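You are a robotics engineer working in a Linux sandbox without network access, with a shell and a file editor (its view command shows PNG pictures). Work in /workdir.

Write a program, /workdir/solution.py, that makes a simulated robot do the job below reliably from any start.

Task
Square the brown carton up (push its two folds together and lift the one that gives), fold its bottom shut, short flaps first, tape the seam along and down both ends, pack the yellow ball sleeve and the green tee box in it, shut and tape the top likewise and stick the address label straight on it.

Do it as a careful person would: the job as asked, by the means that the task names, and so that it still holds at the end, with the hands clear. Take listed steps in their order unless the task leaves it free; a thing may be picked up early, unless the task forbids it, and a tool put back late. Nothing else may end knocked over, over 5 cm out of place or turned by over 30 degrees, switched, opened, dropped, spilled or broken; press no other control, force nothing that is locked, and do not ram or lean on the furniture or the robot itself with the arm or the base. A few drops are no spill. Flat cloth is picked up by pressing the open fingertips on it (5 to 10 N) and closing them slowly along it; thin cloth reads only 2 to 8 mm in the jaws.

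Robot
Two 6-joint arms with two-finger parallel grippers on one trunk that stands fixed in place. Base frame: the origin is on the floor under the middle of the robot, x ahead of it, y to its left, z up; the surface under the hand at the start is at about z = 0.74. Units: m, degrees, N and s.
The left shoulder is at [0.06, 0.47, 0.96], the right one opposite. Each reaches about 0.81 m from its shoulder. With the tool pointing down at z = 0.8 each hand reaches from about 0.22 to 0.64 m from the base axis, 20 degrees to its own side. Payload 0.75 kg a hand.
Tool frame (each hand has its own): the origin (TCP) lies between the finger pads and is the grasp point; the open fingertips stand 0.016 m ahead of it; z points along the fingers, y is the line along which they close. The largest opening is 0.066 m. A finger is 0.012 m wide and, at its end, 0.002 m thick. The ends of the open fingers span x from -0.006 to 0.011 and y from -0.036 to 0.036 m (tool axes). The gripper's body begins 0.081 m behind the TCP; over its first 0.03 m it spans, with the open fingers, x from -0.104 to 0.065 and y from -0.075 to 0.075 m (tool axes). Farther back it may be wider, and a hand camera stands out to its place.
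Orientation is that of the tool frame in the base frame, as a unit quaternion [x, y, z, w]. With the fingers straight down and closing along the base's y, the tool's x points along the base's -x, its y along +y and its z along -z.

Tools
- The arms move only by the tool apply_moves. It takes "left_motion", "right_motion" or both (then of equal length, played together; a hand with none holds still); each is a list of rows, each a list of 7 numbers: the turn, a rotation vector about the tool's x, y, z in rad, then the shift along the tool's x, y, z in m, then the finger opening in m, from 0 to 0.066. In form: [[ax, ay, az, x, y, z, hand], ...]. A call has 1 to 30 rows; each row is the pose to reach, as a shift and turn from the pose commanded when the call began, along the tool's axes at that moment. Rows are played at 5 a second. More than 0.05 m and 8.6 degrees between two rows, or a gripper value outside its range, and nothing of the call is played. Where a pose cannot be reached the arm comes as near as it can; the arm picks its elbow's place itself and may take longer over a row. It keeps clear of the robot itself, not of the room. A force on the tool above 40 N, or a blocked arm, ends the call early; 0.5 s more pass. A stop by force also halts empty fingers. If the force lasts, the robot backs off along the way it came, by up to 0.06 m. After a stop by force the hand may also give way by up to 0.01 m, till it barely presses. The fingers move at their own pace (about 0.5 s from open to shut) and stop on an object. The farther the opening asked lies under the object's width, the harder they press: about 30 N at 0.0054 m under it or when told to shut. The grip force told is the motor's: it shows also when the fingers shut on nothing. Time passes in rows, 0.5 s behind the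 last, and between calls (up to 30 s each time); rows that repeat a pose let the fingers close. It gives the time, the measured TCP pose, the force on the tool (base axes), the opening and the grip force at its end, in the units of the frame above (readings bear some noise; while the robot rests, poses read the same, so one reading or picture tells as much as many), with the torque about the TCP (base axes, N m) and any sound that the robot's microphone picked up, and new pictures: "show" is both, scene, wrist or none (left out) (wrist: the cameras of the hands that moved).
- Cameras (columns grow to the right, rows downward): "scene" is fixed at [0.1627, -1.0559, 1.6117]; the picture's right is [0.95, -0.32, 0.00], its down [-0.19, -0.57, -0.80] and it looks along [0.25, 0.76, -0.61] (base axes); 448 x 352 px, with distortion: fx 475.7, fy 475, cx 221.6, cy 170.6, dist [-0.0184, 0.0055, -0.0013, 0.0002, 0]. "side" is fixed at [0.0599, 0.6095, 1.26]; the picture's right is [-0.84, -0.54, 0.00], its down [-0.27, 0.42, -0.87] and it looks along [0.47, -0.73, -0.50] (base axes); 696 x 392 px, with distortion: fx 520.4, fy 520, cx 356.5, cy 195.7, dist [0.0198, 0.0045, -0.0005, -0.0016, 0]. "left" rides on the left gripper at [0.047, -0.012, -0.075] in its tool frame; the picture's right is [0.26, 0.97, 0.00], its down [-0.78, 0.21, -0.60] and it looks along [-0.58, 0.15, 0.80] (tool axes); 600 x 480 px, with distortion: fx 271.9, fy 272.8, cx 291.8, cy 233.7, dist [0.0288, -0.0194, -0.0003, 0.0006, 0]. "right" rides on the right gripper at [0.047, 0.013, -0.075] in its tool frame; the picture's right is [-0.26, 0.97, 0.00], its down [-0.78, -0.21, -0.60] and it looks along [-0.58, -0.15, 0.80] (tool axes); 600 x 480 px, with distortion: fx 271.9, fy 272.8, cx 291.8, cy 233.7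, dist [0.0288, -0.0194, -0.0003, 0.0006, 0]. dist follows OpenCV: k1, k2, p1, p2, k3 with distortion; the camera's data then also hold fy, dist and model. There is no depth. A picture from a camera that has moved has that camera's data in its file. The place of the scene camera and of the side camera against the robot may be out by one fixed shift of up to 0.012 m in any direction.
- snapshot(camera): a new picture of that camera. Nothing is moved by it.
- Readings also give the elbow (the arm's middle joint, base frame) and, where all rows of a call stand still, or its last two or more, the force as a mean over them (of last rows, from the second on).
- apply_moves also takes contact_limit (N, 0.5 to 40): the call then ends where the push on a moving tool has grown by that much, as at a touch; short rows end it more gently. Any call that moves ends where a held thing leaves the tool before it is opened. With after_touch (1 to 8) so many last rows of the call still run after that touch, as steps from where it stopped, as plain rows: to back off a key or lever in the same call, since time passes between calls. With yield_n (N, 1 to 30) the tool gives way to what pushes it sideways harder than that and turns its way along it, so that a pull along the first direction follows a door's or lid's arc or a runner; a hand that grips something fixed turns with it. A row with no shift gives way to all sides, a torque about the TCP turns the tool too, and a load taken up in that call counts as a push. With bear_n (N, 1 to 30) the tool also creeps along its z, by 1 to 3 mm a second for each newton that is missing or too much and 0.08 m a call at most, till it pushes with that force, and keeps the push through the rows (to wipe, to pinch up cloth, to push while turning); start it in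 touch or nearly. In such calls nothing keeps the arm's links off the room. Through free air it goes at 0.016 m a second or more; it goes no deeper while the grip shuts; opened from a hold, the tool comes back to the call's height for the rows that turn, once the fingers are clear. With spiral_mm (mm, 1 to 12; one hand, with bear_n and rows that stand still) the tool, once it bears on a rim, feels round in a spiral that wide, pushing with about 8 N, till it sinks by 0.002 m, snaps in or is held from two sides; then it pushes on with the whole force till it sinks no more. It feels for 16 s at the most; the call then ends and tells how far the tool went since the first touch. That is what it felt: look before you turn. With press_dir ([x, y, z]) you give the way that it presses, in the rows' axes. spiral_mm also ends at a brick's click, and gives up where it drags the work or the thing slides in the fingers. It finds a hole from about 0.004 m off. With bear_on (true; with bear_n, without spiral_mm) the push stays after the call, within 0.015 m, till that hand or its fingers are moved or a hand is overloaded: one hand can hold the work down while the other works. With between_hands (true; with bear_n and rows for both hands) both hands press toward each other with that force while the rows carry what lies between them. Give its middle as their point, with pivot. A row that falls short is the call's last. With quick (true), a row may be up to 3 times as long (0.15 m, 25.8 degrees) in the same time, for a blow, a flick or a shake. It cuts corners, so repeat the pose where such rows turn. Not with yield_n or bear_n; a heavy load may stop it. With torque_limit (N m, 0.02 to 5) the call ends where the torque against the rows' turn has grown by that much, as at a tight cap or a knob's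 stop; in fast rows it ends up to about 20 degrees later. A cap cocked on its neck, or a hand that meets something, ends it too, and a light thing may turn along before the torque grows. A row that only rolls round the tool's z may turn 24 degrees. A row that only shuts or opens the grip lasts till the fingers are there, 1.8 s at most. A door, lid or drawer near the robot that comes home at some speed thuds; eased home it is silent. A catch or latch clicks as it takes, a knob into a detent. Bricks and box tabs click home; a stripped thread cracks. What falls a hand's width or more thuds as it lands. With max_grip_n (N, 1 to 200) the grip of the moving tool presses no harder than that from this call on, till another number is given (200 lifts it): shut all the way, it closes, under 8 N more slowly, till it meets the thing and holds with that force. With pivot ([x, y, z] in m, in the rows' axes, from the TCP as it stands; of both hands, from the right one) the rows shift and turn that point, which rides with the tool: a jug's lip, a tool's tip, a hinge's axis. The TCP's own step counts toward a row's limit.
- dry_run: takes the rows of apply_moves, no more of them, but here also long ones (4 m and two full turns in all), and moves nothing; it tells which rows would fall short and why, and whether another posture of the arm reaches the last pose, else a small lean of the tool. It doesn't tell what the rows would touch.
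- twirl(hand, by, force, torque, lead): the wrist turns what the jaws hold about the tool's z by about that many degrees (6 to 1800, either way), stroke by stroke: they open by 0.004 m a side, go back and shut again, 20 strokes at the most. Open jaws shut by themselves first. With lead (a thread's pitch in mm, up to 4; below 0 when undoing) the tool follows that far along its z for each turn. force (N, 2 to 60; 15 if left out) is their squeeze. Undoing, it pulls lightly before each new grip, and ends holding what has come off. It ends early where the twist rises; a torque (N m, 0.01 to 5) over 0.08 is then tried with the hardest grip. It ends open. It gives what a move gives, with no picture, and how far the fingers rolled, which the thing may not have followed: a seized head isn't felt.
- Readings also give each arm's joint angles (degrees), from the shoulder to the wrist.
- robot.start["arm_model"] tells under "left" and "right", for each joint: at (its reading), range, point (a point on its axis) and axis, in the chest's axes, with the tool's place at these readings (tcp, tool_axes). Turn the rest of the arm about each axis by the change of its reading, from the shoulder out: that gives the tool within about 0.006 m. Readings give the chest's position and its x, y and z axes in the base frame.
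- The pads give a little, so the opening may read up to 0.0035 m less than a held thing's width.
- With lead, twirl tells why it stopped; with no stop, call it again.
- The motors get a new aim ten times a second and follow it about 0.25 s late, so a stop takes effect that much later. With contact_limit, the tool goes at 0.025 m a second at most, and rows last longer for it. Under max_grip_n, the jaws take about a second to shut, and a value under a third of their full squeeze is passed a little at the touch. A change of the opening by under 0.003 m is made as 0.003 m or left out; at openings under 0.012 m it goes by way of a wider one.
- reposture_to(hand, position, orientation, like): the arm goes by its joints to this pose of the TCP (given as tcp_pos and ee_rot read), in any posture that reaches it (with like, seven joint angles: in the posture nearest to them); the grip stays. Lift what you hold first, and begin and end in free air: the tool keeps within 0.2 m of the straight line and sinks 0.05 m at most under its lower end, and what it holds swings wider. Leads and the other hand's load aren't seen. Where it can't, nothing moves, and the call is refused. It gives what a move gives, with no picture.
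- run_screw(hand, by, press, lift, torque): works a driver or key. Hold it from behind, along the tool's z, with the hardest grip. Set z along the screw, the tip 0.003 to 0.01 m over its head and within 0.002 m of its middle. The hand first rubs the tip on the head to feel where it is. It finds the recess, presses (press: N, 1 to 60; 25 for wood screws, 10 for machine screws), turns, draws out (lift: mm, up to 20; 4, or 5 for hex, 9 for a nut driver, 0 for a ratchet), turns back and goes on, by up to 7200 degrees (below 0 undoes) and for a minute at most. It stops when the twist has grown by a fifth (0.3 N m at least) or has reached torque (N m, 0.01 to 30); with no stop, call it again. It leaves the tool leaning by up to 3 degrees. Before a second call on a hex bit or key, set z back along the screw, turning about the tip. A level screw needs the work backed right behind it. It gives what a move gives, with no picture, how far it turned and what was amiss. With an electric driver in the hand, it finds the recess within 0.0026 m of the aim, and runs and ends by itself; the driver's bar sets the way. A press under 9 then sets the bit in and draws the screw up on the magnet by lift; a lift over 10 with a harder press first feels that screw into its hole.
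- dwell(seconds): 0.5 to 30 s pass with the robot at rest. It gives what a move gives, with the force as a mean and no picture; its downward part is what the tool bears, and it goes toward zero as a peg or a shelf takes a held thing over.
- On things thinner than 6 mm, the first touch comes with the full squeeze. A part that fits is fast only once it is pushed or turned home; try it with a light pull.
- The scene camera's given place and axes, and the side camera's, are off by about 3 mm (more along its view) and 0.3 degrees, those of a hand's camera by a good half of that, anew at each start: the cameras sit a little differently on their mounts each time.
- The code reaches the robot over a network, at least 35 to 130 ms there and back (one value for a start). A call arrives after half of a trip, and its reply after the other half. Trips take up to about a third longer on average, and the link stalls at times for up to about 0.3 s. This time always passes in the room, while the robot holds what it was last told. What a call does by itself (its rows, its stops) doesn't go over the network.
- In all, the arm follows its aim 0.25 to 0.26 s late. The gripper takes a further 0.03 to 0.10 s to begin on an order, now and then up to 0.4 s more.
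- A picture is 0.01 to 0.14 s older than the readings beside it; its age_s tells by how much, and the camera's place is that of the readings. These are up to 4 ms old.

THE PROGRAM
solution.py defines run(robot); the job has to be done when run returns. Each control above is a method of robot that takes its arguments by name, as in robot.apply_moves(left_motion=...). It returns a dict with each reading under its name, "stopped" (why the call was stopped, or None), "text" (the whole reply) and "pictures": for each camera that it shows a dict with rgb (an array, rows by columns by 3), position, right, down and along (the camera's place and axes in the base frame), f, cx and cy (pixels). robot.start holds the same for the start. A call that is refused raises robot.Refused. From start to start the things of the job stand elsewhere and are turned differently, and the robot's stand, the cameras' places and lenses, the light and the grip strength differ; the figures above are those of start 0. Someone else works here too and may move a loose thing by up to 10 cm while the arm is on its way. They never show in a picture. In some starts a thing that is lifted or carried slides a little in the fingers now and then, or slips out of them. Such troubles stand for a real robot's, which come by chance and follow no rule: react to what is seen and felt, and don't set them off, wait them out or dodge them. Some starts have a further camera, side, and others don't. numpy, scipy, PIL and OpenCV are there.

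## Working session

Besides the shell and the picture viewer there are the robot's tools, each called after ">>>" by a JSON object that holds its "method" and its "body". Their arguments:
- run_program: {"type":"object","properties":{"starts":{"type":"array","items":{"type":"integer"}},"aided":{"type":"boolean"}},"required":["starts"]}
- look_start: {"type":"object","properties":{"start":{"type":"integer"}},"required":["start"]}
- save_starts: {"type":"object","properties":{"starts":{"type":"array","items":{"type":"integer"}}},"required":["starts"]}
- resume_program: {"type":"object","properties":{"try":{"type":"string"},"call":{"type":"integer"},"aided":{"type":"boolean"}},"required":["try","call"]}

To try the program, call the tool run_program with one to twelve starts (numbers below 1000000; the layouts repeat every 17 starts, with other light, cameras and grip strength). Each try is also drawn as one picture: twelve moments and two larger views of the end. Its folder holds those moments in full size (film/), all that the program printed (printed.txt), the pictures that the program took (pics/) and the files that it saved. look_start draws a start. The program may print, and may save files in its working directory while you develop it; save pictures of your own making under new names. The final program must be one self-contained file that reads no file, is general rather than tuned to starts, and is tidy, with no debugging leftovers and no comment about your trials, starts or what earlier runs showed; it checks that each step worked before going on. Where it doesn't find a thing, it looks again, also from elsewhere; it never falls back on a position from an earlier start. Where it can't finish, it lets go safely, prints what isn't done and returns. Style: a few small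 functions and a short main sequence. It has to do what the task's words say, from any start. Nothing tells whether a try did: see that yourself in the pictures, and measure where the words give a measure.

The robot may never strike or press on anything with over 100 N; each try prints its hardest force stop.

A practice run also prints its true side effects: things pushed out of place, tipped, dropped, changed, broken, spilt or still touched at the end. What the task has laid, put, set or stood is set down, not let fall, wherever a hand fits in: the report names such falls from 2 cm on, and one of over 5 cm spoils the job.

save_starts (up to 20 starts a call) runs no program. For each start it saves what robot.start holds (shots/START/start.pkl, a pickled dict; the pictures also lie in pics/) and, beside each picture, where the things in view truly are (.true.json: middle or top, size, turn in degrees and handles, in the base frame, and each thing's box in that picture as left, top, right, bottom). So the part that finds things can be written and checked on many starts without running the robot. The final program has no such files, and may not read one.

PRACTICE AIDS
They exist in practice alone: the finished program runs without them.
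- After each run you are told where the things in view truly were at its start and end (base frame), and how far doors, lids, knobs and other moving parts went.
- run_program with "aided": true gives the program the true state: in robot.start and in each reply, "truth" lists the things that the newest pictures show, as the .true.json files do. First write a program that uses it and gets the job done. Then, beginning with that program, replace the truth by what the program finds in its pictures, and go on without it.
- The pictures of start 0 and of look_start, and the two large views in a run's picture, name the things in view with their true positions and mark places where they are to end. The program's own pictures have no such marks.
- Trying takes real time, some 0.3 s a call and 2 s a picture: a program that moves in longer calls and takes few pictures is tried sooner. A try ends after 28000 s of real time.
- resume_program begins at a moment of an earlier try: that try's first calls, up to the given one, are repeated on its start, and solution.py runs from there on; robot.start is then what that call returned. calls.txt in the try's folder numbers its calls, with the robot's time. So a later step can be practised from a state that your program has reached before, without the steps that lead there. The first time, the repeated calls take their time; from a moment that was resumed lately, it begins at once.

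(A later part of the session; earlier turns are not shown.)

```bash
cd /workdir/dev && cat kin.py vis.py mot.py
```

```text
from itertools import product

import numpy as np
import cv2
from scipy.spatial.transform import Rotation as Rot

SIDES = ("left", "right")
SIGN = {"left": -1.0, "right": 1.0}
SHOULDER = {"left": np.array([0.06, 0.47, 0.96]), "right": np.array([0.06, -0.47, 0.96])}
Q_LO = np.radians([-175, -104, 2, -175, -105, -175])
Q_HI = np.radians([175, 70, 178, 175, 126, 175])
TABLE = 0.74
X, Y, Z = np.eye(3)
OPEN = 0.066


def unit(v):
    v = np.asarray(v, float)
    return v / np.linalg.norm(v)


def rot(axis, deg):
    return Rot.from_rotvec(unit(axis) * np.radians(deg)).as_matrix()


def pose(p, R=np.eye(3)):
    T = np.eye(4)
    T[:3, :3], T[:3, 3] = R, p
    return T


def inv(T):
    return pose(-T[:3, :3].T @ T[:3, 3], T[:3, :3].T)


def at(T, p):
    return np.asarray(p, float) @ T[:3, :3].T + T[:3, 3]


def axes(z, x=None, y=None):
    z = unit(z)
    if y is None:
        y = np.cross(z, x)
    y = unit(y - z * np.dot(y, z))
    return np.column_stack([np.cross(y, z), y, z])


def rotvec(R):
    return Rot.from_matrix(R).as_rotvec()


def angle(A, B):
    return np.degrees(np.linalg.norm(rotvec(A[:3, :3].T @ B[:3, :3])))


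def blend(A, B, s):
    R = A[:3, :3] @ Rot.from_rotvec(s * rotvec(A[:3, :3].T @ B[:3, :3])).as_matrix()
    return pose((1 - s) * A[:3, 3] + s * B[:3, 3], R)


def rz(a):
    c, s = np.cos(a), np.sin(a)
    return np.array([[c, -s, 0], [s, c, 0], [0, 0, 1]])


def ry(a):
    c, s = np.cos(a), np.sin(a)
    return np.array([[c, 0, s], [0, 1, 0], [-s, 0, c]])


def fk(side, q, chain=False):
    s = SIGN[side]
    R = rz(s * q[0]) @ ry(q[1])
    elbow = SHOULDER[side] + R @ [0.0595, 0, 0.3]
    R = R @ ry(q[2])
    wrist = elbow + 0.3 * R[:, 2]
    R = R @ rz(s * q[3]) @ ry(q[4]) @ rz(s * q[5])
    T = pose(wrist + 0.2 * R[:, 2], R)
    return (T, elbow, wrist) if chain else T


def ik_all(side, T):
    s = SIGN[side]
    w = T[:3, 3] - 0.2 * T[:3, 2] - SHOULDER[side]
    upper, bend = np.hypot(0.0595, 0.3), np.arctan2(0.0595, 0.3)
    d = np.linalg.norm(w)
    c = (d * d - upper ** 2 - 0.09) / (0.6 * upper)
    if abs(c) > 1:
        return []
    g = np.arccos(c)
    q2 = np.arctan2(np.hypot(w[0], w[1]), w[2]) - np.arctan2(0.3 * np.sin(g), upper + 0.3 * c) - bend
    yaw, q3 = np.arctan2(w[1], w[0]), g + bend
    M = (rz(yaw) @ ry(q2 + q3)).T @ T[:3, :3]
    out = []
    for f in (1, -1):
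        q5 = f * np.arccos(np.clip(M[2, 2], -1, 1))
        q4, q6 = np.arctan2(f * M[1, 2], f * M[0, 2]), np.arctan2(f * M[2, 1], -f * M[2, 0])
        q = np.array([s * yaw, q2, q3, s * q4, q5, s * q6])
        if np.all(q >= Q_LO) and np.all(q <= Q_HI):
            out.append(q)
    return out


def ik(side, T, near):
    found = ik_all(side, T)
    return min(found, key=lambda q: np.abs(q - near).sum()) if found else None


class View:
    """A picture with its camera; `pivot` is the point that a hand camera's pose error turns about."""

    def __init__(self, pic, tcp=None, width=OPEN):
        self.rgb = np.asarray(pic["rgb"])
        self.T = pose(pic["position"], axes(pic["along"], x=pic["right"]))
        self.f = np.array([pic["f"], pic.get("fy", pic["f"])])
        self.c = np.array([pic["cx"], pic["cy"]])
        self.dist = np.array(pic.get("dist", np.zeros(5)), float)
        self.tcp = tcp
        self.free = np.ones(self.rgb.shape[:2], np.uint8)
        if tcp is not None:
            for sign in (1, -1):
                uv = self.project(at(tcp, finger_hull(sign, width)))
                cv2.fillConvexPoly(self.free, cv2.convexHull(uv.astype(np.int32)), 0)
            self.free = cv2.erode(self.free, np.ones((13, 13), np.uint8))
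        im = cv2.GaussianBlur(self.rgb.astype(np.float32), (0, 0), 0.9) + 6
        self.log = np.log(im)
        self.warm = self.log[..., 0] - self.log[..., 2]
        self.light = np.log(im.mean(-1))

    def camera(self, err=None):
        if err is None:
            return self.T
        p = (self.T if self.tcp is None else self.tcp)[:3, 3]
        R = Rot.from_rotvec(err[:3]).as_matrix()
        return pose(p - R @ p + err[3:], R) @ self.T

    def project(self, P, T=None):
        d = at(inv(self.T if T is None else T), P)
        z = np.maximum(d[..., 2], 0.004)
        x, y = d[..., 0] / z, d[..., 1] / z
        r2 = np.minimum(x * x + y * y, 2.2)
        k1, k2, p1, p2, _ = self.dist
        g = 1 + k1 * r2 + k2 * r2 * r2
        u, v = x * g + 2 * p1 * x * y + p2 * (r2 + 2 * x * x), y * g + p1 * (r2 + 2 * y * y) + 2 * p2 * x * y
        return np.stack([u, v], -1) * self.f + self.c

    def rays(self, uv, T=None):
        K = np.array([[self.f[0], 0, self.c[0]], [0, self.f[1], self.c[1]], [0, 0, 1]])
        n = cv2.undistortPoints(np.asarray(uv, float).reshape(-1, 1, 2), K, self.dist)[:, 0]
        return np.column_stack([n, np.ones(len(n))]) @ (self.T if T is None else T)[:3, :3].T

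    def on_plane(self, uv, z):
        d = self.rays(uv)
        return self.T[:3, 3] + d * ((z - self.T[2, 3]) / np.minimum(d[:, 2], -1e-3))[:, None]


def finger_hull(sign, width):
    section = [(0.016, -0.006, 0.009, 0.003), (-0.05, -0.028, 0.028, 0.026), (-0.07, -0.028, 0.028, 0.026)]
    return np.array([[x, sign * (width / 2 + y), z] for z, x0, x1, t in section for x in (x0, x1) for y in (0, t)])


def sample(image, uv, border=0):
    uv = np.asarray(uv, np.float32)
    flat = uv.reshape(-1, uv.shape[-2] if uv.ndim > 2 else 1, 2)
    out = cv2.remap(image, flat[..., 0], flat[..., 1], cv2.INTER_LINEAR, borderValue=border)
    return out.reshape(uv.shape[:-1] + image.shape[2:])


def first_hit(boxes, origin, dirs):
    """How far along each ray the nearest of the boxes (pose, half sizes) lies; inf where there is none."""
    best = np.full(len(dirs), np.inf)
    for T, half in boxes:
        o, d = at(inv(T), origin), dirs @ T[:3, :3]
        d = np.where(np.abs(d) < 1e-9, 1e-9, d)
        a, b = (-np.asarray(half) - o) / d, (np.asarray(half) - o) / d
        near, far = np.minimum(a, b).max(1), np.maximum(a, b).min(1)
        best = np.where((near < far) & (near > 0), np.minimum(best, near), best)
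    return best


def edge_points(boxes, spacing):
    owner, local, along = [], [], []
    for i, (_, half) in enumerate(boxes):
        for k in range(3):
            n = int(2 * half[k] / spacing)
            for a, b in ((1, 1), (1, -1), (-1, 1), (-1, -1)) if n > 1 else ():
                p = np.zeros((n, 3))
                p[:, k], p[:, (k + 1) % 3], p[:, (k + 2) % 3] = (2 * np.arange(n) + 1) / n - 1, a, b
                local.append(p)
                along.append(np.tile(np.eye(3)[k], (n, 1)))
                owner += [i] * n
    return np.array(owner), np.vstack(local), np.vstack(along)


def place(boxes, owner, local):
    Ts, halves = np.array([b[0] for b in boxes])[owner], np.array([b[1] for b in boxes])[owner]
    return np.einsum("nij,nj->ni", Ts[:, :3, :3], local * halves) + Ts[:, :3, 3]


def outline(view, cam, boxes, spacing, hide=()):
    """Sample points on the outline of the boxes in a picture, with their outward normals."""
    owner, local, along = edge_points(boxes, spacing)
    P = place(boxes, owner, local)
    uv = view.project(P, cam)
    t = view.project(place(boxes, owner, local + 0.01 * along), cam) - uv
    n = np.column_stack([t[:, 1], -t[:, 0]]) / (np.linalg.norm(t, axis=1)[:, None] + 1e-9)
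    ok = (sample(view.free, uv) > 0) & (at(inv(cam), P)[:, 2] > 0.02)
    if not ok.any():
        return owner[ok], local[ok], uv[ok], n[ok]
    owner, local, uv, n, P = owner[ok], local[ok], uv[ok], n[ok], P[ok]
    plus, minus = (np.isfinite(first_hit(boxes, cam[:3, 3], view.rays(uv + k * n, cam))) for k in (0.4, -0.4))
    n = np.where(plus[:, None], -n, n)
    ok = (plus != minus) & ~np.isfinite(first_hit(boxes, cam[:3, 3], view.rays(uv + 4 * n, cam)))
    ok &= first_hit(hide, cam[:3, 3], P - cam[:3, 3]) > 1
    return owner[ok], local[ok], uv[ok], n[ok]


def seek_edges(view, image, uv, n, reach, least):
    """Along each normal, where the image falls most clearly; gives the offsets and which of them count."""
    steps = np.arange(-reach - 2, reach + 2.1)
    line = uv[:, None] + steps[None, :, None] * n[:, None]
    side = np.column_stack([n[:, 1], -n[:, 0]])[:, None]
    v = sum(sample(image, line + k * side) for k in (-1.5, 0, 1.5)) / 3
    seen = sample(view.free, line) > 0
    g = (v[:, :-2] - v[:, 2:]) * (seen[:, :-2] & seen[:, 2:])
    k = 1 + np.argmax((np.minimum(g, 3 * least) + 0.3 * g)[:, 1:-1] * np.exp(-0.5 * (steps[2:-2] / reach) ** 2), 1)
    rows = np.arange(len(k))
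    for _ in range(2):
        k = np.clip(k + (g[rows, k + 1] > g[rows, k]) - (g[rows, k - 1] > g[rows, k]) * 1, 1, g.shape[1] - 2)
    a, b, c = g[rows, k - 1], g[rows, k], g[rows, k + 1]
    return steps[k + 1] + np.clip(0.5 * (c - a) / np.maximum(2 * b - a - c, 1e-6), -0.5, 0.5), b > least


def fit(model, x0, spread, views, feature, errs=None, reaches=(24, 16, 10, 6, 4, 3, 3), spacing=0.006, least=0.04, hide=()):
    """Fit model(x), a list of boxes, to its outline in the views; each view's own pose error is fitted along."""
    m = len(x0)
    errs = errs or [np.r_[[0.05] * 3, [0.004] * 3] if v.tcp is not None else np.r_[[0.004] * 3, [0.006] * 3] for v in views]
    start, spread = np.r_[x0, np.zeros(6 * len(views))], np.r_[spread, np.concatenate(errs)]
    x = start.copy()
    for reach in reaches:
        found, total = [], 0
        for i, v in enumerate(views):
            owner, local, uv, n = outline(v, v.camera(x[m + 6 * i:m + 6 * i + 6]), model(x[:m]), spacing, hide)
            total += len(uv)
            if len(uv):
                d, ok = seek_edges(v, feature(v), uv, n, reach, least)
                found.append((i, owner[ok], local[ok], (uv + d[:, None] * n)[ok], n[ok]))

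        def misses(x):
            boxes = model(x[:m])
            return np.concatenate([np.zeros(0)] + [
                ((views[i].project(place(boxes, o, l), views[i].camera(x[m + 6 * i:m + 6 * i + 6])) - uv) * n).sum(1)
                for i, o, l, uv, n in found if len(o)])

        for _ in range(3):
            e = misses(x)
            J = np.column_stack([(misses(x + 1e-2 * spread * u) - e) / 1e-2 for u in np.eye(len(x))])
            w = 0.25 / (1 + (e / max(0.8, reach / 4)) ** 2) ** 2
            H = J.T @ (w[:, None] * J) + np.eye(len(x))
            x = x - spread * np.linalg.solve(H, J.T @ (w * e) + (x - start) / spread)
    good = int((np.abs(misses(x)) < 1.5).sum())
    return x[:m], x[m:].reshape(-1, 6), good, total


class Failed(Exception):
    """A step that did not work out."""


def moved(T, d):
    return pose(T[:3, 3] + d, T[:3, :3])


def tool(tip, z, x=None, y=None):
    """The tool pose with its fingertips at `tip`."""
    R = axes(z, x, y)
    return pose(tip - 0.016 * R[:, 2], R)


def tilt(d, deg):
    """Straight down, leaning by so many degrees toward the level direction d."""
    return unit(d) * np.sin(np.radians(deg)) - Z * np.cos(np.radians(deg))


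def heading(deg):
    return np.array([np.cos(np.radians(deg)), np.sin(np.radians(deg)), 0])


def bearing(v):
    return np.degrees(np.arctan2(v[1], v[0]))


def steps(A, goals, step=0.025, turn=6.0):
    out = []
    for B in goals:
        n = int(np.ceil(max(np.linalg.norm((A - B)[:3, 3]) / step, angle(A, B) / turn, 1)))
        out += [blend(A, B, (k + 1) / n) for k in range(n)]
        A = B
    return out


def joint_lag(side, q, way, load, push):
    """How far each joint rests from its command: last moved that `way`, carrying `load` kg, pushing with that force."""
    def work(q):
        T, elbow, wrist = fk(side, q, True)
        weight = 9.8 * (1.1 * elbow[2] + 0.9 * wrist[2] + 0.9 * (T[2, 3] - 0.09 * T[2, 2]))
        return np.array([weight, T[:3, 3] @ (push + 9.8 * load * Z)])
    own, outer = np.array([work(q) - work(q + 1e-4 * u) for u in np.eye(6)]).T / 1e-4
    friction = [0.1, 0.12, 0.2, 0.22, 0.22, 0.2] + np.abs(own) * [0, 0.06, 0.055, 0, 0, 0]
    return np.radians(own * [0, 0.106, 0.105, 0.5, 0.33, 0] + outer * [0.72, 0.17, 0.17, 0.55, 0.4, 0.5] - way * friction)


def block(lo, hi):
    return pose((np.array(lo) + hi) / 2), np.abs(np.array(hi) - lo) / 2


def carried(T, boxes):
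    return [(T @ B, half) for B, half in boxes]


def skin(boxes, spacing=0.016):
    """Points all over the surfaces of the boxes."""
    out = []
    for T, half in boxes:
        grid = np.stack(np.meshgrid(*[np.linspace(-1, 1, int(2 * h / spacing) + 2) for h in half]), -1).reshape(-1, 3)
        out.append(at(T, grid[np.abs(grid).max(1) == 1] * half))
    return np.vstack(out)


def gap(points, boxes):
    """The least distance from the points to the boxes; below 0 where a point lies inside."""
    least, middle = 0.1, (points.max(0) + points.min(0)) / 2
    spread = np.linalg.norm(points - middle, axis=1).max()
    for T, half in boxes:
        if np.linalg.norm(np.maximum(np.abs((middle - T[:3, 3]) @ T[:3, :3]) - half, 0)) < spread + least:
            d = np.abs((points - T[:3, 3]) @ T[:3, :3]) - half
            least = min(least, (np.linalg.norm(np.maximum(d, 0), axis=1) + np.minimum(d.max(1), 0)).min())
    return least


BODY = [block([-0.022, -0.075, -0.072], [0.022, 0.075, -0.1]), block([0.022, -0.03, -0.073], [0.065, 0.03, -0.1]),
        block([-0.115, -0.035, -0.09], [-0.04, 0.035, -0.137]), block([-0.03, -0.03, -0.1], [0.03, 0.03, -0.22])]
BODY_SKIN = skin(BODY)


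def fingers(width):
    return [block([-x, s * width / 2, z0], [x, s * (width / 2 + y), z1]) for s in (1, -1)
            for x, y, z0, z1 in ((0.01, 0.006, 0.016, -0.005), (0.018, 0.015, -0.005, -0.03), (0.026, 0.024, -0.03, -0.072))]


def limbs(side, q):
    """The forearm and the upper arm, as boxes."""
    _, elbow, wrist = fk(side, q, True)
    return [(pose((a + b) / 2, axes(b - a, y=np.cross(b - a, Z + 1e-3 * X))), np.array([0.03, 0.03, np.linalg.norm(b - a) / 2 + 0.02]))
            for a, b in ((elbow, wrist), (SHOULDER[side], elbow))]


def postures(side, path):
    """The ways in which an arm can follow a path: how awkward each is, and its joint angles."""
    poses = steps(path[0], path[1:], 0.025, 10)
    for first in ik_all(side, path[0]):
        qs = [first]
        for T in poses:
            qs.append(ik(side, T, qs[-1]))
            if qs[-1] is None or np.abs(qs[-1] - qs[-2]).max() > 0.8:
                break
        else:
            qs = np.array(qs)
            room = np.minimum(qs - Q_LO, Q_HI - qs).min(0) - [0, 0, 0.2, 0, 0, 0]
            if room.min() > 0.1:
                tight = np.maximum(0.35 - np.r_[room, np.abs(qs[:, 4]).min()], 0)
                yield 20 * tight @ tight + 0.03 * np.abs(qs[:, [3, 5]]).max(0).sum(), qs


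class Arm:
    """One arm. Poses are true ones; `offset` is what its joint readings lack."""

    def __init__(self, rig, side):
        self.rig, self.side = rig, side
        self.offset, self.mount, self.load, self.cargo = np.zeros(6), np.eye(4), 0.0, []
        self.way, self.push, self.pushed = np.zeros(6), np.zeros(3), np.zeros(3)
        self.sent = self.read
        self.goal = self.q
        self.grip = OPEN if self.width > 0.06 else 0.0

    def reading(self, name):
        return self.rig.last[f"{self.side}_{name}"]

    read = property(lambda self: pose(self.reading("tcp_pos"), Rot.from_quat(self.reading("ee_rot")).as_matrix()))
    q = property(lambda self: np.radians(np.delete(self.reading("joint angles"), 2)) + self.offset)
    tcp = property(lambda self: fk(self.side, self.q) @ inv(fk(self.side, self.q - self.offset)) @ self.read)
    aim = property(lambda self: fk(self.side, self.goal))
    width = property(lambda self: self.reading("width"))
    force = property(lambda self: np.array(self.reading("wrist_force")))

    def joints(self, path, q=None):
        q, out = self.goal if q is None else q, []
        for T in path:
            q = ik(self.side, T, q)
            if q is None:
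                raise Failed(f"the {self.side} hand cannot reach {T[:3, 3].round(3)}")
            out.append(q)
        return out

    def commands(self, qs):
        """The poses to ask for, so that the arm gets to these joint angles in spite of sag and friction."""
        out, way, q0 = [], self.way, self.goal
            way = np.clip(way + (q - q0) / 0.003, -1, 1)
            push = self.pushed + (self.push - self.pushed) * (k + 1) / len(qs)
            out.append((q, way, fk(self.side, q - self.offset - joint_lag(self.side, q, way, self.load, push))))
            q0 = q
        return out

    def move(self, *goals, grip=None, step=0.025, turn=6.0, **options):
        grips = None if grip is None else {self: grip}
        return self.rig.play({self: self.joints(steps(self.aim, goals, step, turn))}, grips, **options)

    def shift(self, d, **options):
        return self.move(moved(self.aim, d), **options)

    def touch(self, d, limit=5.0):
        return self.shift(d, step=0.005, contact_limit=limit)

    def jaws(self, width, **options):
        return self.rig.play({self: [self.goal] * 2}, {self: width}, **options)

    def repose(self, q):
        way = np.sign(q - self.goal)
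        T = fk(self.side, q - self.offset - joint_lag(self.side, q, way, self.load, self.push))
        try:
            self.rig.last = self.rig.robot.reposture_to(
                hand=self.side, position=T[:3, 3].tolist(), orientation=Rot.from_matrix(T[:3, :3]).as_quat().tolist(),
                like=np.insert(np.degrees(q - self.offset), 2, 0).tolist())
            self.sent, self.goal, self.way, self.pushed = T, q, way, self.push
        except self.rig.robot.Refused:
            print("refused", np.degrees(self.goal).round(), np.degrees(q).round())
            if np.abs(q - self.goal).max() < 0.1:
                raise Failed(f"the {self.side} arm finds no way")
            self.repose((self.goal + q) / 2)
            self.repose(q)

    def shape(self, q=None):
        q = self.goal if q is None else q
        return carried(fk(self.side, q), BODY + fingers(self.width) + self.cargo) + limbs(self.side, q)

    def obstacles(self, without=()):
        other = self.rig.arms[self.side == "left"]
        return [box for name, boxes in self.rig.world.items() if name not in without for box in boxes] + other.shape()

    def room(self, qs, boxes, whole=False):
        """How near the arm comes to the boxes; the fingers and what they hold count only if `whole`."""
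        hand = np.vstack([BODY_SKIN, skin(fingers(self.width) + self.cargo)]) if whole else BODY_SKIN
        least = np.inf
        for q in qs:
            T, elbow, wrist = fk(self.side, q, True)
            least = min(least, gap(at(T, hand), boxes), gap(np.linspace(elbow, wrist, 9), boxes) - 0.035)
        return least

    def choose(self, make, options, boxes=None, penalty=lambda *option: 0.0, margin=0.012):
        """The option whose path, make(*option), is easiest and clearest; gives it with its first joint angles."""
        boxes = self.obstacles() if boxes is None else boxes
        found = [(cost + penalty(*o), o, qs) for o in options for cost, qs in postures(self.side, make(*o))]
        best = np.inf, None, None, None
        for cost, option, qs in sorted(found, key=lambda f: f[0]):
            if cost >= best[0]:
                break
            room = self.room(qs, boxes)
            cost += 2 * (max(margin - room, 0) / margin) ** 2
            if cost < best[0]:
                best = cost, option, qs[0], room
        if best[1] is None:
            raise Failed(f"the {self.side} hand cannot reach {make(*options[0])[-1][:3, 3].round(3)}")
        print("choose", self.side, np.round(best[1], 3), "cost %.2f room %.0f" % (best[0], best[3] * 1000), np.degrees(best[2]).round())
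        return best[1], best[2]

    def travel(self, q):
        """Go by the joints to q, round whatever is in the way."""
        boxes, rng = self.obstacles(), np.random.default_rng(0)
        ends = [self.room([e], boxes, True) for e in (self.goal, q)]

        def clear(a, b, first, last):
            n = int(np.abs((b - a) * [8, 8, 6, 3, 3, 2]).sum() * 3) + 2
            need = np.minimum(0.03, np.minimum(first + 0.004 * np.arange(n), last + 0.004 * np.arange(n)[::-1]) - 0.002)
            line = np.linspace(a, b, n)
            return all(self.room([line[i]], boxes, True) >= need[i] for i in rng.permutation(n))

        def lifted(a, scale):
            via = a + scale * rng.normal(size=6) * [0.5, 0.3, 0.3, 0.6, 0.6, 0.6] - scale * np.array([0, 0.4, 0.15, 0, 0, 0])
            return np.clip(via, Q_LO + [0, 0.9, 0.3, 0.1, 0.1, 0.1], Q_HI - [0, 0.1, 0.5, 0.1, 0.1, 0.1])

        for trial in range(300):
            scale = 0.25 + trial / 200
            vias = [] if trial == 0 else [lifted((self.goal + q) / 2, scale)] if trial % 2 else [lifted(self.goal, scale), lifted(q, scale)]
            route, rooms = [self.goal, *vias, q], [ends[0]] + [0.1] * len(vias) + [ends[1]]
            if all(self.room([v], boxes, True) > 0.03 for v in vias) and all(map(clear, route, route[1:], rooms, rooms[1:])):
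                print("travel", self.side, trial, np.round(ends, 3))
                for a, b in zip(route, route[1:]):
                    n = int(np.abs(b - a).max() / 1.3) + 1
                    for k in range(n):
                        self.repose(a + (b - a) * (k + 1) / n)
                return
        raise Failed(f"the {self.side} arm finds no free way")

    def begin(self, make, options=((),), **rules):
        """Go to the start of the best of the paths; gives its option."""
        option, q = self.choose(make, list(options), **rules)
        self.travel(q)
        return option

    def look(self):
        view = View(self.rig.picture(self.side), self.read, self.width)
        view.T, view.tcp = self.tcp @ inv(self.read) @ view.T @ self.mount, self.tcp
        return view


class Rig:
    def __init__(self, robot):
        self.robot, self.last = robot, robot.start
        self.world = {"table": [block([0, -2, 0], [2, 2, TABLE])], "stand": [block([-0.3, -0.6, 0], [0.19, 0.6, 0.83])]}
        self.arms = self.left, self.right = Arm(self, "left"), Arm(self, "right")

    def picture(self, camera):
        self.shot = self.robot.snapshot(camera=camera)
        return self.shot["pictures"][camera]

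    def play(self, paths, grips=None, **options):
        """Play joint paths (arm: list of joint angles) together; gives the reason of a stop, or None."""
        n = max(map(len, paths.values()))
        plan = {arm: arm.commands(list(qs) + [qs[-1]] * (n - len(qs))) for arm, qs in paths.items()}
        widths = {arm: np.broadcast_to((grips or {}).get(arm, arm.grip), n) for arm in paths}
        rows = {arm: [] for arm in paths}
        for i in range(n):
            before = {arm: rows[arm][-1][2] if rows[arm] else arm.sent for arm in paths}
            parts = max(len(steps(before[arm], [plan[arm][i][2]], 0.048, 8.3)) for arm in paths)
            for arm in paths:
                q, way, T = plan[arm][i]
                rows[arm] += [(q, way, blend(before[arm], T, (k + 1) / parts), widths[arm][i]) for k in range(parts)]
        for i in range(0, len(next(iter(rows.values()))), 30):
            motion = {}
            for arm in paths:
                deltas = [(inv(arm.sent) @ T, w) for _, _, T, w in rows[arm][i:i + 30]]
                motion[arm.side + "_motion"] = [np.r_[rotvec(D[:3, :3]), D[:3, 3], w].tolist() for D, w in deltas]
            self.last = self.robot.apply_moves(**motion, **options)
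            why = stopped = self.last["stopped"]
            short = [key.split()[0] for key in self.last if "out of reach" in key]
            for arm in paths:
                arm.goal, arm.way, arm.sent, arm.grip = rows[arm][i:i + 30][-1]
                arm.pushed = arm.push
                if stopped:
                    arm.goal, arm.way, arm.push, arm.pushed = arm.q, np.zeros(6), np.zeros(3), np.zeros(3)
                    arm.sent = arm.commands([arm.q])[0][2] if "row's line" in stopped else arm.read
                if arm.side in short:
                    print("SHORT", arm.side, self.last["text"][-500:])
                    arm.goal, why = arm.q, "out of reach"
                    arm.repose(arm.goal)
            if why:
                print("STOP", why[:100])
                return why

    def heard(self, sound):
        return any(sound in line for line in self.last["text"].splitlines() if line.startswith("heard"))

    def both(self, *pairs, step=0.025, turn=6.0, grips=None, **options):
        """Move the hands together through pairs of poses (left, right)."""
        paths = [self.left.aim], [self.right.aim]
        for pair in pairs:
            n = max(len(steps(path[-1], [T], step, turn)) for path, T in zip(paths, pair))
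            for path, T in zip(paths, pair):
                path += [blend(path[-1], T, (k + 1) / n) for k in range(n)]
        return self.play({arm: arm.joints(path[1:]) for arm, path in zip(self.arms, paths)}, grips, **options)


CAM = {s: pose([0.047, 0.0125 * SIGN[s], -0.075],
               axes([-0.58, -0.15 * SIGN[s], 0.80], x=[-0.26 * SIGN[s], 0.97, 0])) for s in SIDES}
```

```bash
cd /workdir/dev && cat box.py aid.py hack.py standup.py
```

```text
LENGTH, WIDTH, HEIGHT, FLAP, CARD = 0.21, 0.15, 0.101, 0.0755, 0.003


class Carton:
    """T lies at its middle, x along the seam, z to the upper flaps. Its sides are 0 and 1 (+x, -x), 2 and 3 (+y, -y)."""

    def __init__(self, T, skew=90.0, upper=(0, 0, 0, 0), lower=(0, 0, 0, 0)):
        self.T, self.skew, self.upper, self.lower = T, skew, list(upper), list(lower)

    def wall(self, side):
        """A frame at the middle of a wall's inner face: x along it, y inward."""
        e = heading(self.skew)
        p, d = ((LENGTH / 2 * X, e), (-LENGTH / 2 * X, -e), (WIDTH / 2 * e, -X), (-WIDTH / 2 * e, X))[side]
        return self.T @ pose(p, axes(Z, x=d))

    def hinge(self, side, fold=0.0, up=1):
        """A flap's frame: x along its crease, z along the flap to its end, y to its inner side."""
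        return self.wall(side) @ pose(up * (HEIGHT / 2 - 0.004 * (side < 2)) * Z, rot(Y, 90 - 90 * up) @ rot(X, -fold))

    def boxes(self, without=None):
        out = []
        for side, half in enumerate((WIDTH / 2, WIDTH / 2, LENGTH / 2, LENGTH / 2)):
            out += carried(self.wall(side), [block([-half, -CARD, -HEIGHT / 2], [half, 0, HEIGHT / 2])])
            flap = [block([0.004 * (side < 2) - half, -CARD, 0], [half - 0.004 * (side < 2), 0, FLAP])]
            out += carried(self.hinge(side, self.lower[side], -1), flap)
            if side != without:
                out += carried(self.hinge(side, self.upper[side]), flap)
        return out


LOG = open("log.txt", "w")
np.set_printoptions(suppress=True, linewidth=200)
KNOWN = {13: ([0.78, 0.81, -0.69, -0.96, -2.52, 4.66], [-0.61, 0.43, -0.93, 1.72, 1.03, -1.19])}


def print(*a):
    import builtins
    builtins.print(*a, file=LOG, flush=True)


def known(r, k):
    for arm, o in zip((r.left, r.right), KNOWN[k]):
        arm.offset = np.radians(o); arm.goal = arm.q


def truth(r, name):
    for src in (getattr(r, "shot", {}), r.last, r.robot.start):
        for t in src.get("truth", []):
            if t["name"] == name:
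                return t


def tcarton(r):
    """Box frame (x along the front wall to the left fold, y front to back, z bottom to top), if square."""
    d = {t["name"][13:]: t for t in r.last["truth"] if t["name"].startswith("brown carton")}
    H = -unit(next(d[n + " wall"]["axis"] for n in ("right", "back", "left") if n + " wall" in d))
    L = unit(next(k * np.array(d[n + " flap"]["axis"]) for n, k in (("front bottom", 1), ("front top", -1), ("back bottom", -1), ("back top", 1)) if n + " flap" in d))
    R = axes(H, x=L)
    return pose(np.array(d[""]["centre"]) + 0.0765 * R[:, 1], R)


def tstate(r, tag=""):
    d = {t["name"]: t for t in r.last.get("truth", [])}
    a = lambda n: "%4s" % (round(d["brown carton " + n]["now"], 1 if "wall" in n else None) if "brown carton " + n in d else "-")
    c = d.get("brown carton", {})
    print(tag, "t=%.0f" % r.last["time"], "walls", a("right wall"), a("left wall"),
          "| bot LRFB", *[a(w + " bottom flap") for w in ("left", "right", "front", "back")],
          "| top", *[a(w + " top flap") for w in ("left", "right", "front", "back")], c.get("centre"), c.get("yaw"), c.get("tilt"))


def rep(a, tag=""):
    T, C = a.tcp, a.aim
    print(tag, a.side[0], "pos", T[:3, 3].round(3), "err", ((T - C)[:3, 3] * 1000).round(0),
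          np.degrees(rotvec(T[:3, :3] @ C[:3, :3].T)).round(0), "F", a.force.round(0), "w", a.width, "q", np.degrees(a.q).round(0))


DATA = []
_play = Rig.play


def _logged(self, paths, grips=None, **o):
    why = _play(self, paths, grips, **o)
    if not why and "bear_n" not in o:
        for a in paths:
            DATA.append(dict(side=a.side, qc=ik(a.side, a.sent, a.q), q=a.q - a.offset, F=a.force, M=np.array(a.reading("ft_torque")), way=a.way, load=a.load))
        import pickle; pickle.dump(DATA, open("data.pkl", "wb"))
    return why


Rig.play = _logged


_init = Rig.__init__


def _saved(self, robot):
    import pickle
    if type(robot).__name__ != "R":
        open("begin.txt", "w").write(repr({k: v for k, v in robot.start.items() if k != "pictures"}))
    _init(self, robot)


Rig.__init__ = _saved


def tworld(r):
    for src in (r.robot.start, r.last, getattr(r, "shot", {})):
        for t in src.get("truth", []):
            if t["name"] in ("yellow ball sleeve", "green tee box", "label feeder", "red tape gun", "address label"):
                r.world[t["name"]] = [(pose(t["centre"], rot(Z, t["yaw"])), np.array(t["size"]) / 2)]
    r.world["leaflet"] = [block([0.76, -0.5, 0.74], [0.95, 0.3, 1.005])]


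def tstand(r):
    """The standing carton's frame (x to the left, z up), its skew, and its upper and lower flaps."""
    look(r); B = tcarton(r); th = wall(r)
    d = {t["name"][13:]: t for t in r.last["truth"] if t["name"].startswith("brown carton")}
    c = at(B, [-0.075 / np.tan(np.radians(th)) * np.sin(np.radians(th)), -0.075 + 0.075 * np.sin(np.radians(th)), 0])
    up = np.sign(B[2, 2]); sx = np.sign(B[1, 0])
    C = pose(c, axes(up * B[:3, 2], x=sx * B[:3, 0]))
    sy = np.sign(C[:3, 1] @ B[:3, 1])
    skew = 180 - th if sx * sy > 0 else th
    names = ["left", "right"][::int(sx)] + ["back", "front"][::int(sy)]
    ang = lambda w: [d.get(f"{n} {w} flap", {}).get("now", 0) for n in names]
    upper, lower = (ang("top"), ang("bottom"))[::int(up)]
    box = Carton(C, skew, upper, lower)
    tworld(r); r.world["carton"] = box.boxes()
    return box


def again(r, box):
    return box if type(r.robot).__name__ == "R" else tstand(r)


def quiet(f):
    return lambda r, *a: a[-1] if type(r.robot).__name__ == "R" else f(r, *a)


SEEN = {}


def park(r, name, to):
    a = r.left
    r.picture('scene'); t = truth(r, name)
    d = heading(t["yaw"])
    c = np.array(t["centre"])
    if d @ (c - SHOULDER[a.side]) < 0: d = -d
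    for k in (0, 10, 20, 30):
        T = pose([c[0], c[1], 0.762], axes(tilt(c * [1, 1, 0] - SHOULDER[a.side] * [1, 1, 0], k), x=-d))
        T = pose([c[0], c[1], 0.762], axes(tilt(d, k), x=-d))
        q = ik(a.side, moved(T, 0.1 * Z), a.q)
        if q is not None and q[2] > 0.5: break
    a.goto(moved(T, 0.1 * Z)); a.move(T, grip=OPEN); rep(a)
    a.jaws(0, max_grip_n=15); rep(a); a.shift(0.1 * Z)
    T2 = pose([to[0], to[1], T[2, 3] + 0.002], T[:3, :3])
    a.move(moved(T2, 0.1 * Z)); a.move(T2); a.jaws(OPEN, max_grip_n=200); a.shift(0.12 * Z)


def drag(r, d):
    a = r.right
    B = tcarton(r)
    T = tool(at(B, [-0.075, -0.065, 0]), -Z, x=-X)
    a.goto(moved(T, 0.1 * Z)); a.move(moved(T, 0.01 * Z)); a.move(moved(T, -0.002 * Z), step=0.005); rep(a, "press")
    a.shift(d, step=0.01, bear_n=10); print(r.last["text"].splitlines()[-2:]); rep(a, "dragged"); a.shift(0.1 * Z); tstate(r)


def look(r, tag=""):
    r.picture("side"); SEEN.update({t["name"]: t for t in r.last.get("truth", []) + r.shot["truth"]}); r.last["truth"] = list(SEEN.values()); tstate(r, tag)


def wall(r):
    return [t["now"] for t in r.last["truth"] if t["name"] in ("brown carton left wall", "brown carton right wall")][0]


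def stop_left(r, B):
    L, H = B[:3, 0], B[:3, 2]
    return tool(at(B, [0.105, -0.075, 0]) + 0.001 * L - 0.003 * Z, tilt(-L, 45), H)


def fold_at(B, th):
    t = np.radians(th)
    return at(B, [-0.105 - 0.15 * np.cos(t), -0.075 + 0.15 * np.sin(t), 0])


def open_up(r):
    le, ri = r.left, r.right
    look(r); B = tcarton(r)
    L = B[:3, 0]
    TL = stop_left(r, B)
    TR = lambda th: tool(fold_at(B, th) - 0.005 * L + 0.001 * Z, tilt(L, 38), -L)
    le.goto(moved(TL, 0.12 * Z)); ri.goto(moved(TR(0), 0.12 * Z)); le.jaws(0)
    r.both((moved(TL, 0.02 * Z + 0.012 * L), moved(TR(0), 0.02 * Z - 0.012 * L)))
    r.both((moved(TL, 0.012 * L), moved(TR(0), -0.012 * L)), step=0.005)
    r.both((TL, TR(0)), step=0.005)
    le.push, ri.push = -22 * L, 22 * L
    r.play({le: [le.goal] * 5, ri: [ri.goal] * 5}); tstate(r); rep(le); rep(ri)
    ri.move(*[TR(th) for th in (3, 6, 10, 20)], step=0.005); tstate(r, 20); rep(ri)
    for th, f in ((40, 12), (60, 10), (75, 10), (88, 6)):
        d = unit(at(B, [0.105, -0.075, 0]) - fold_at(B, th) - 0.05 * Z)
        le.push, ri.push = -f * L * (d @ L), f * d
        r.both((TL, TR(th)), step=0.01); tstate(r, th)
    rep(le); rep(ri)
    B = tcarton(r); L, H = B[:3, 0], B[:3, 2]
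    le.push, ri.push = np.zeros(3), 2 * L - 11 * Z
    r.play({le: [le.goal] * 3, ri: [ri.goal] * 3}); tstate(r, "held"); rep(ri)
    le.shift(0.02 * L + 0.01 * Z, step=0.005)
    top = tool(fold_at(B, wall(r)) + 0.16 * L + 0.003 * Z, tilt(-L, 35), L)
    le.shift(0.03 * L + 0.1 * Z); le.goto(moved(top, 0.06 * Z + 0.03 * L)); le.jaws(OPEN); le.move(moved(top, 0.012 * Z))
    le.push = -10 * Z; le.move(moved(top, 0.003 * Z), step=0.003); tstate(r, "left on top"); rep(le)
    ri.push = np.zeros(3); ri.shift(0.015 * Z, step=0.005); tstate(r, "right off")


def bend(r, top, hold, first=False):
    le, ri = r.left, r.right
    B = tcarton(r); th0 = wall(r)
    L, H = B[:3, 0], B[:3, 2]
    TR = lambda th: tool(fold_at(B, th) + 0.04 * L + 0.005 * Z, tilt(L, 20), -L)
    ri.move(moved(TR(th0), 0.012 * Z))
    ri.push = -10 * Z; ri.move(TR(th0), step=0.003); tstate(r, "right on top"); rep(ri)
    if first:
        le.push = np.zeros(3); le.shift(0.02 * Z, step=0.005); le.shift(0.15 * L + 0.06 * Z); tstate(r, "left off")
    for th in list(range(int(th0) + 10, top, 10)) + [top]:
        ri.push = 1 * L - (10 if th < 105 else 6 if th < 115 else 3) * Z
        ri.move(TR(th), step=0.01); tstate(r, th)
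    rep(ri); r.picture("side")
    if hold: robot_wait(r, hold)
    ri.push = np.zeros(3)
    ri.move(*[TR(th) for th in range(top, 79, -5)], step=0.01); tstate(r, "back")
    ri.shift(0.03 * Z); look(r, "released")


def robot_wait(r, s):
    r.last = r.robot.dwell(seconds=s)


def flip(r, B, goal, th=90.0):
    """Take the carton at B by its end walls and set it down at goal."""
    le, ri = r.arms
    u = unit(B[2, :3] + goal[2, :3])
    flip_x = 1.0 if B[1, 0] > 0 else -1.0
    g = np.radians(30)
    G = [tool(s * 0.1110 * X, -s * X * np.cos(g) - u * np.sin(g), -u) for s in (flip_x, -flip_x)]
    hold = lambda T, out=0.0: [T @ moved(Gk, s * out * X) for Gk, s in zip(G, (flip_x, -flip_x))]
    sh = moved(B, -0.075 / np.tan(np.radians(th)) * B[:3, 0])
    high = [pose(np.r_[T[:2, 3], 0.93], T[:3, :3]) for T in (sh, goal)]
    path = [moved(sh, 0.08 * Z), sh] + high + [goal]
    for k, arm in enumerate(r.arms):
        arm.goto(hold(path[0], 0.04)[k], *[hold(T)[k] for T in steps(path[0], path[1:], 0.1, 15)]); arm.jaws(OPEN)
    r.both(hold(sh, 0.04)); r.both(hold(sh, 0.003), step=0.01)
    d = flip_x * B[:3, 0]
    le.push, ri.push = -9 * d, 9 * d
    r.both(hold(sh, 0.001), hold(sh, 0.0), hold(sh, 0.0)); rep(le); rep(ri); tstate(r, "gripped")
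    for T in steps(sh, [high[0]], 0.03):
        r.both(hold(T), step=0.015); tstate(r, "lift"); rep(le); rep(ri); r.picture("side")
    for T in steps(high[0], [high[1]], 0.05, 15):
        r.both(hold(T)); tstate(r, "turn"); rep(le); rep(ri)
    pass; tstate(r, "turned"); rep(le); rep(ri); r.picture("side")
    r.both(hold(moved(goal, 0.002 * Z)), step=0.01); tstate(r, "down")
    le.push = ri.push = np.zeros(3)
    r.both(hold(moved(goal, 0.002 * Z), 0.03), step=0.005); r.both(hold(moved(goal, 0.15 * Z), 0.06)); look(r, "let go")


def stand(x, y, up=-1, flaps=True, yaw=90):
    return pose([x, y, TABLE + (0.1257 if flaps else 0.0535)], axes(up * Z, x=heading(yaw)))


def best_goto(arm, make):
    """make(k) gives a path for k = +-1; go to the start of the easier one."""
    cs = [posture(arm.side, make(k))[0] for k in (1, -1)]
    k = 1 if cs[0] <= cs[1] else -1
    arm.goto(*make(k))
    return k


def stand_up(r, B, th, goal):
    a = r.right
    edge = np.array([-0.15 / np.tan(np.radians(th)), 0.15 * np.sin(np.radians(th)) - 0.0735, -0.1255])
    def hand(T, pitch, depth=0.028, psi=20, k=1):
        z = rot(X, pitch) @ rot(Y, psi) @ Z
        return T @ tool(edge + depth * z, z, y=k * rot(X, pitch) @ Y)
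    up = lambda T, h: pose(np.r_[T[:2, 3], h], T[:3, :3])
    best = None
    for k in (1, -1):
        path = [hand(B, 15, -0.04, k=k), hand(B, 15, k=k), hand(up(blend(B, goal, 0.4), 0.93), 0, k=k), hand(up(goal, 0.91), 0, k=k), hand(goal, 0, k=k)]
        c, q = posture(a.side, path); print(k, c, q is not None and np.degrees(q).round())
        if best is None or c < best[0]: best = c, path
    path = best[1]
    a.goto(moved(path[0], 0.06 * Z), *path); a.jaws(0.04); a.move(path[0]); r.picture("right"); a.move(path[1], step=0.015); rep(a); look(r, "at flap")
    a.jaws(0); rep(a); look(r, "gripped")
    for T in path[2:]:
        a.move(T, step=0.012, turn=4); rep(a); look(r); print(tcarton(r).round(3)[:3])
    a.jaws(0.03); a.shift(0.06 * Z); look(r, "let go"); print(tcarton(r).round(3)[:3])
```

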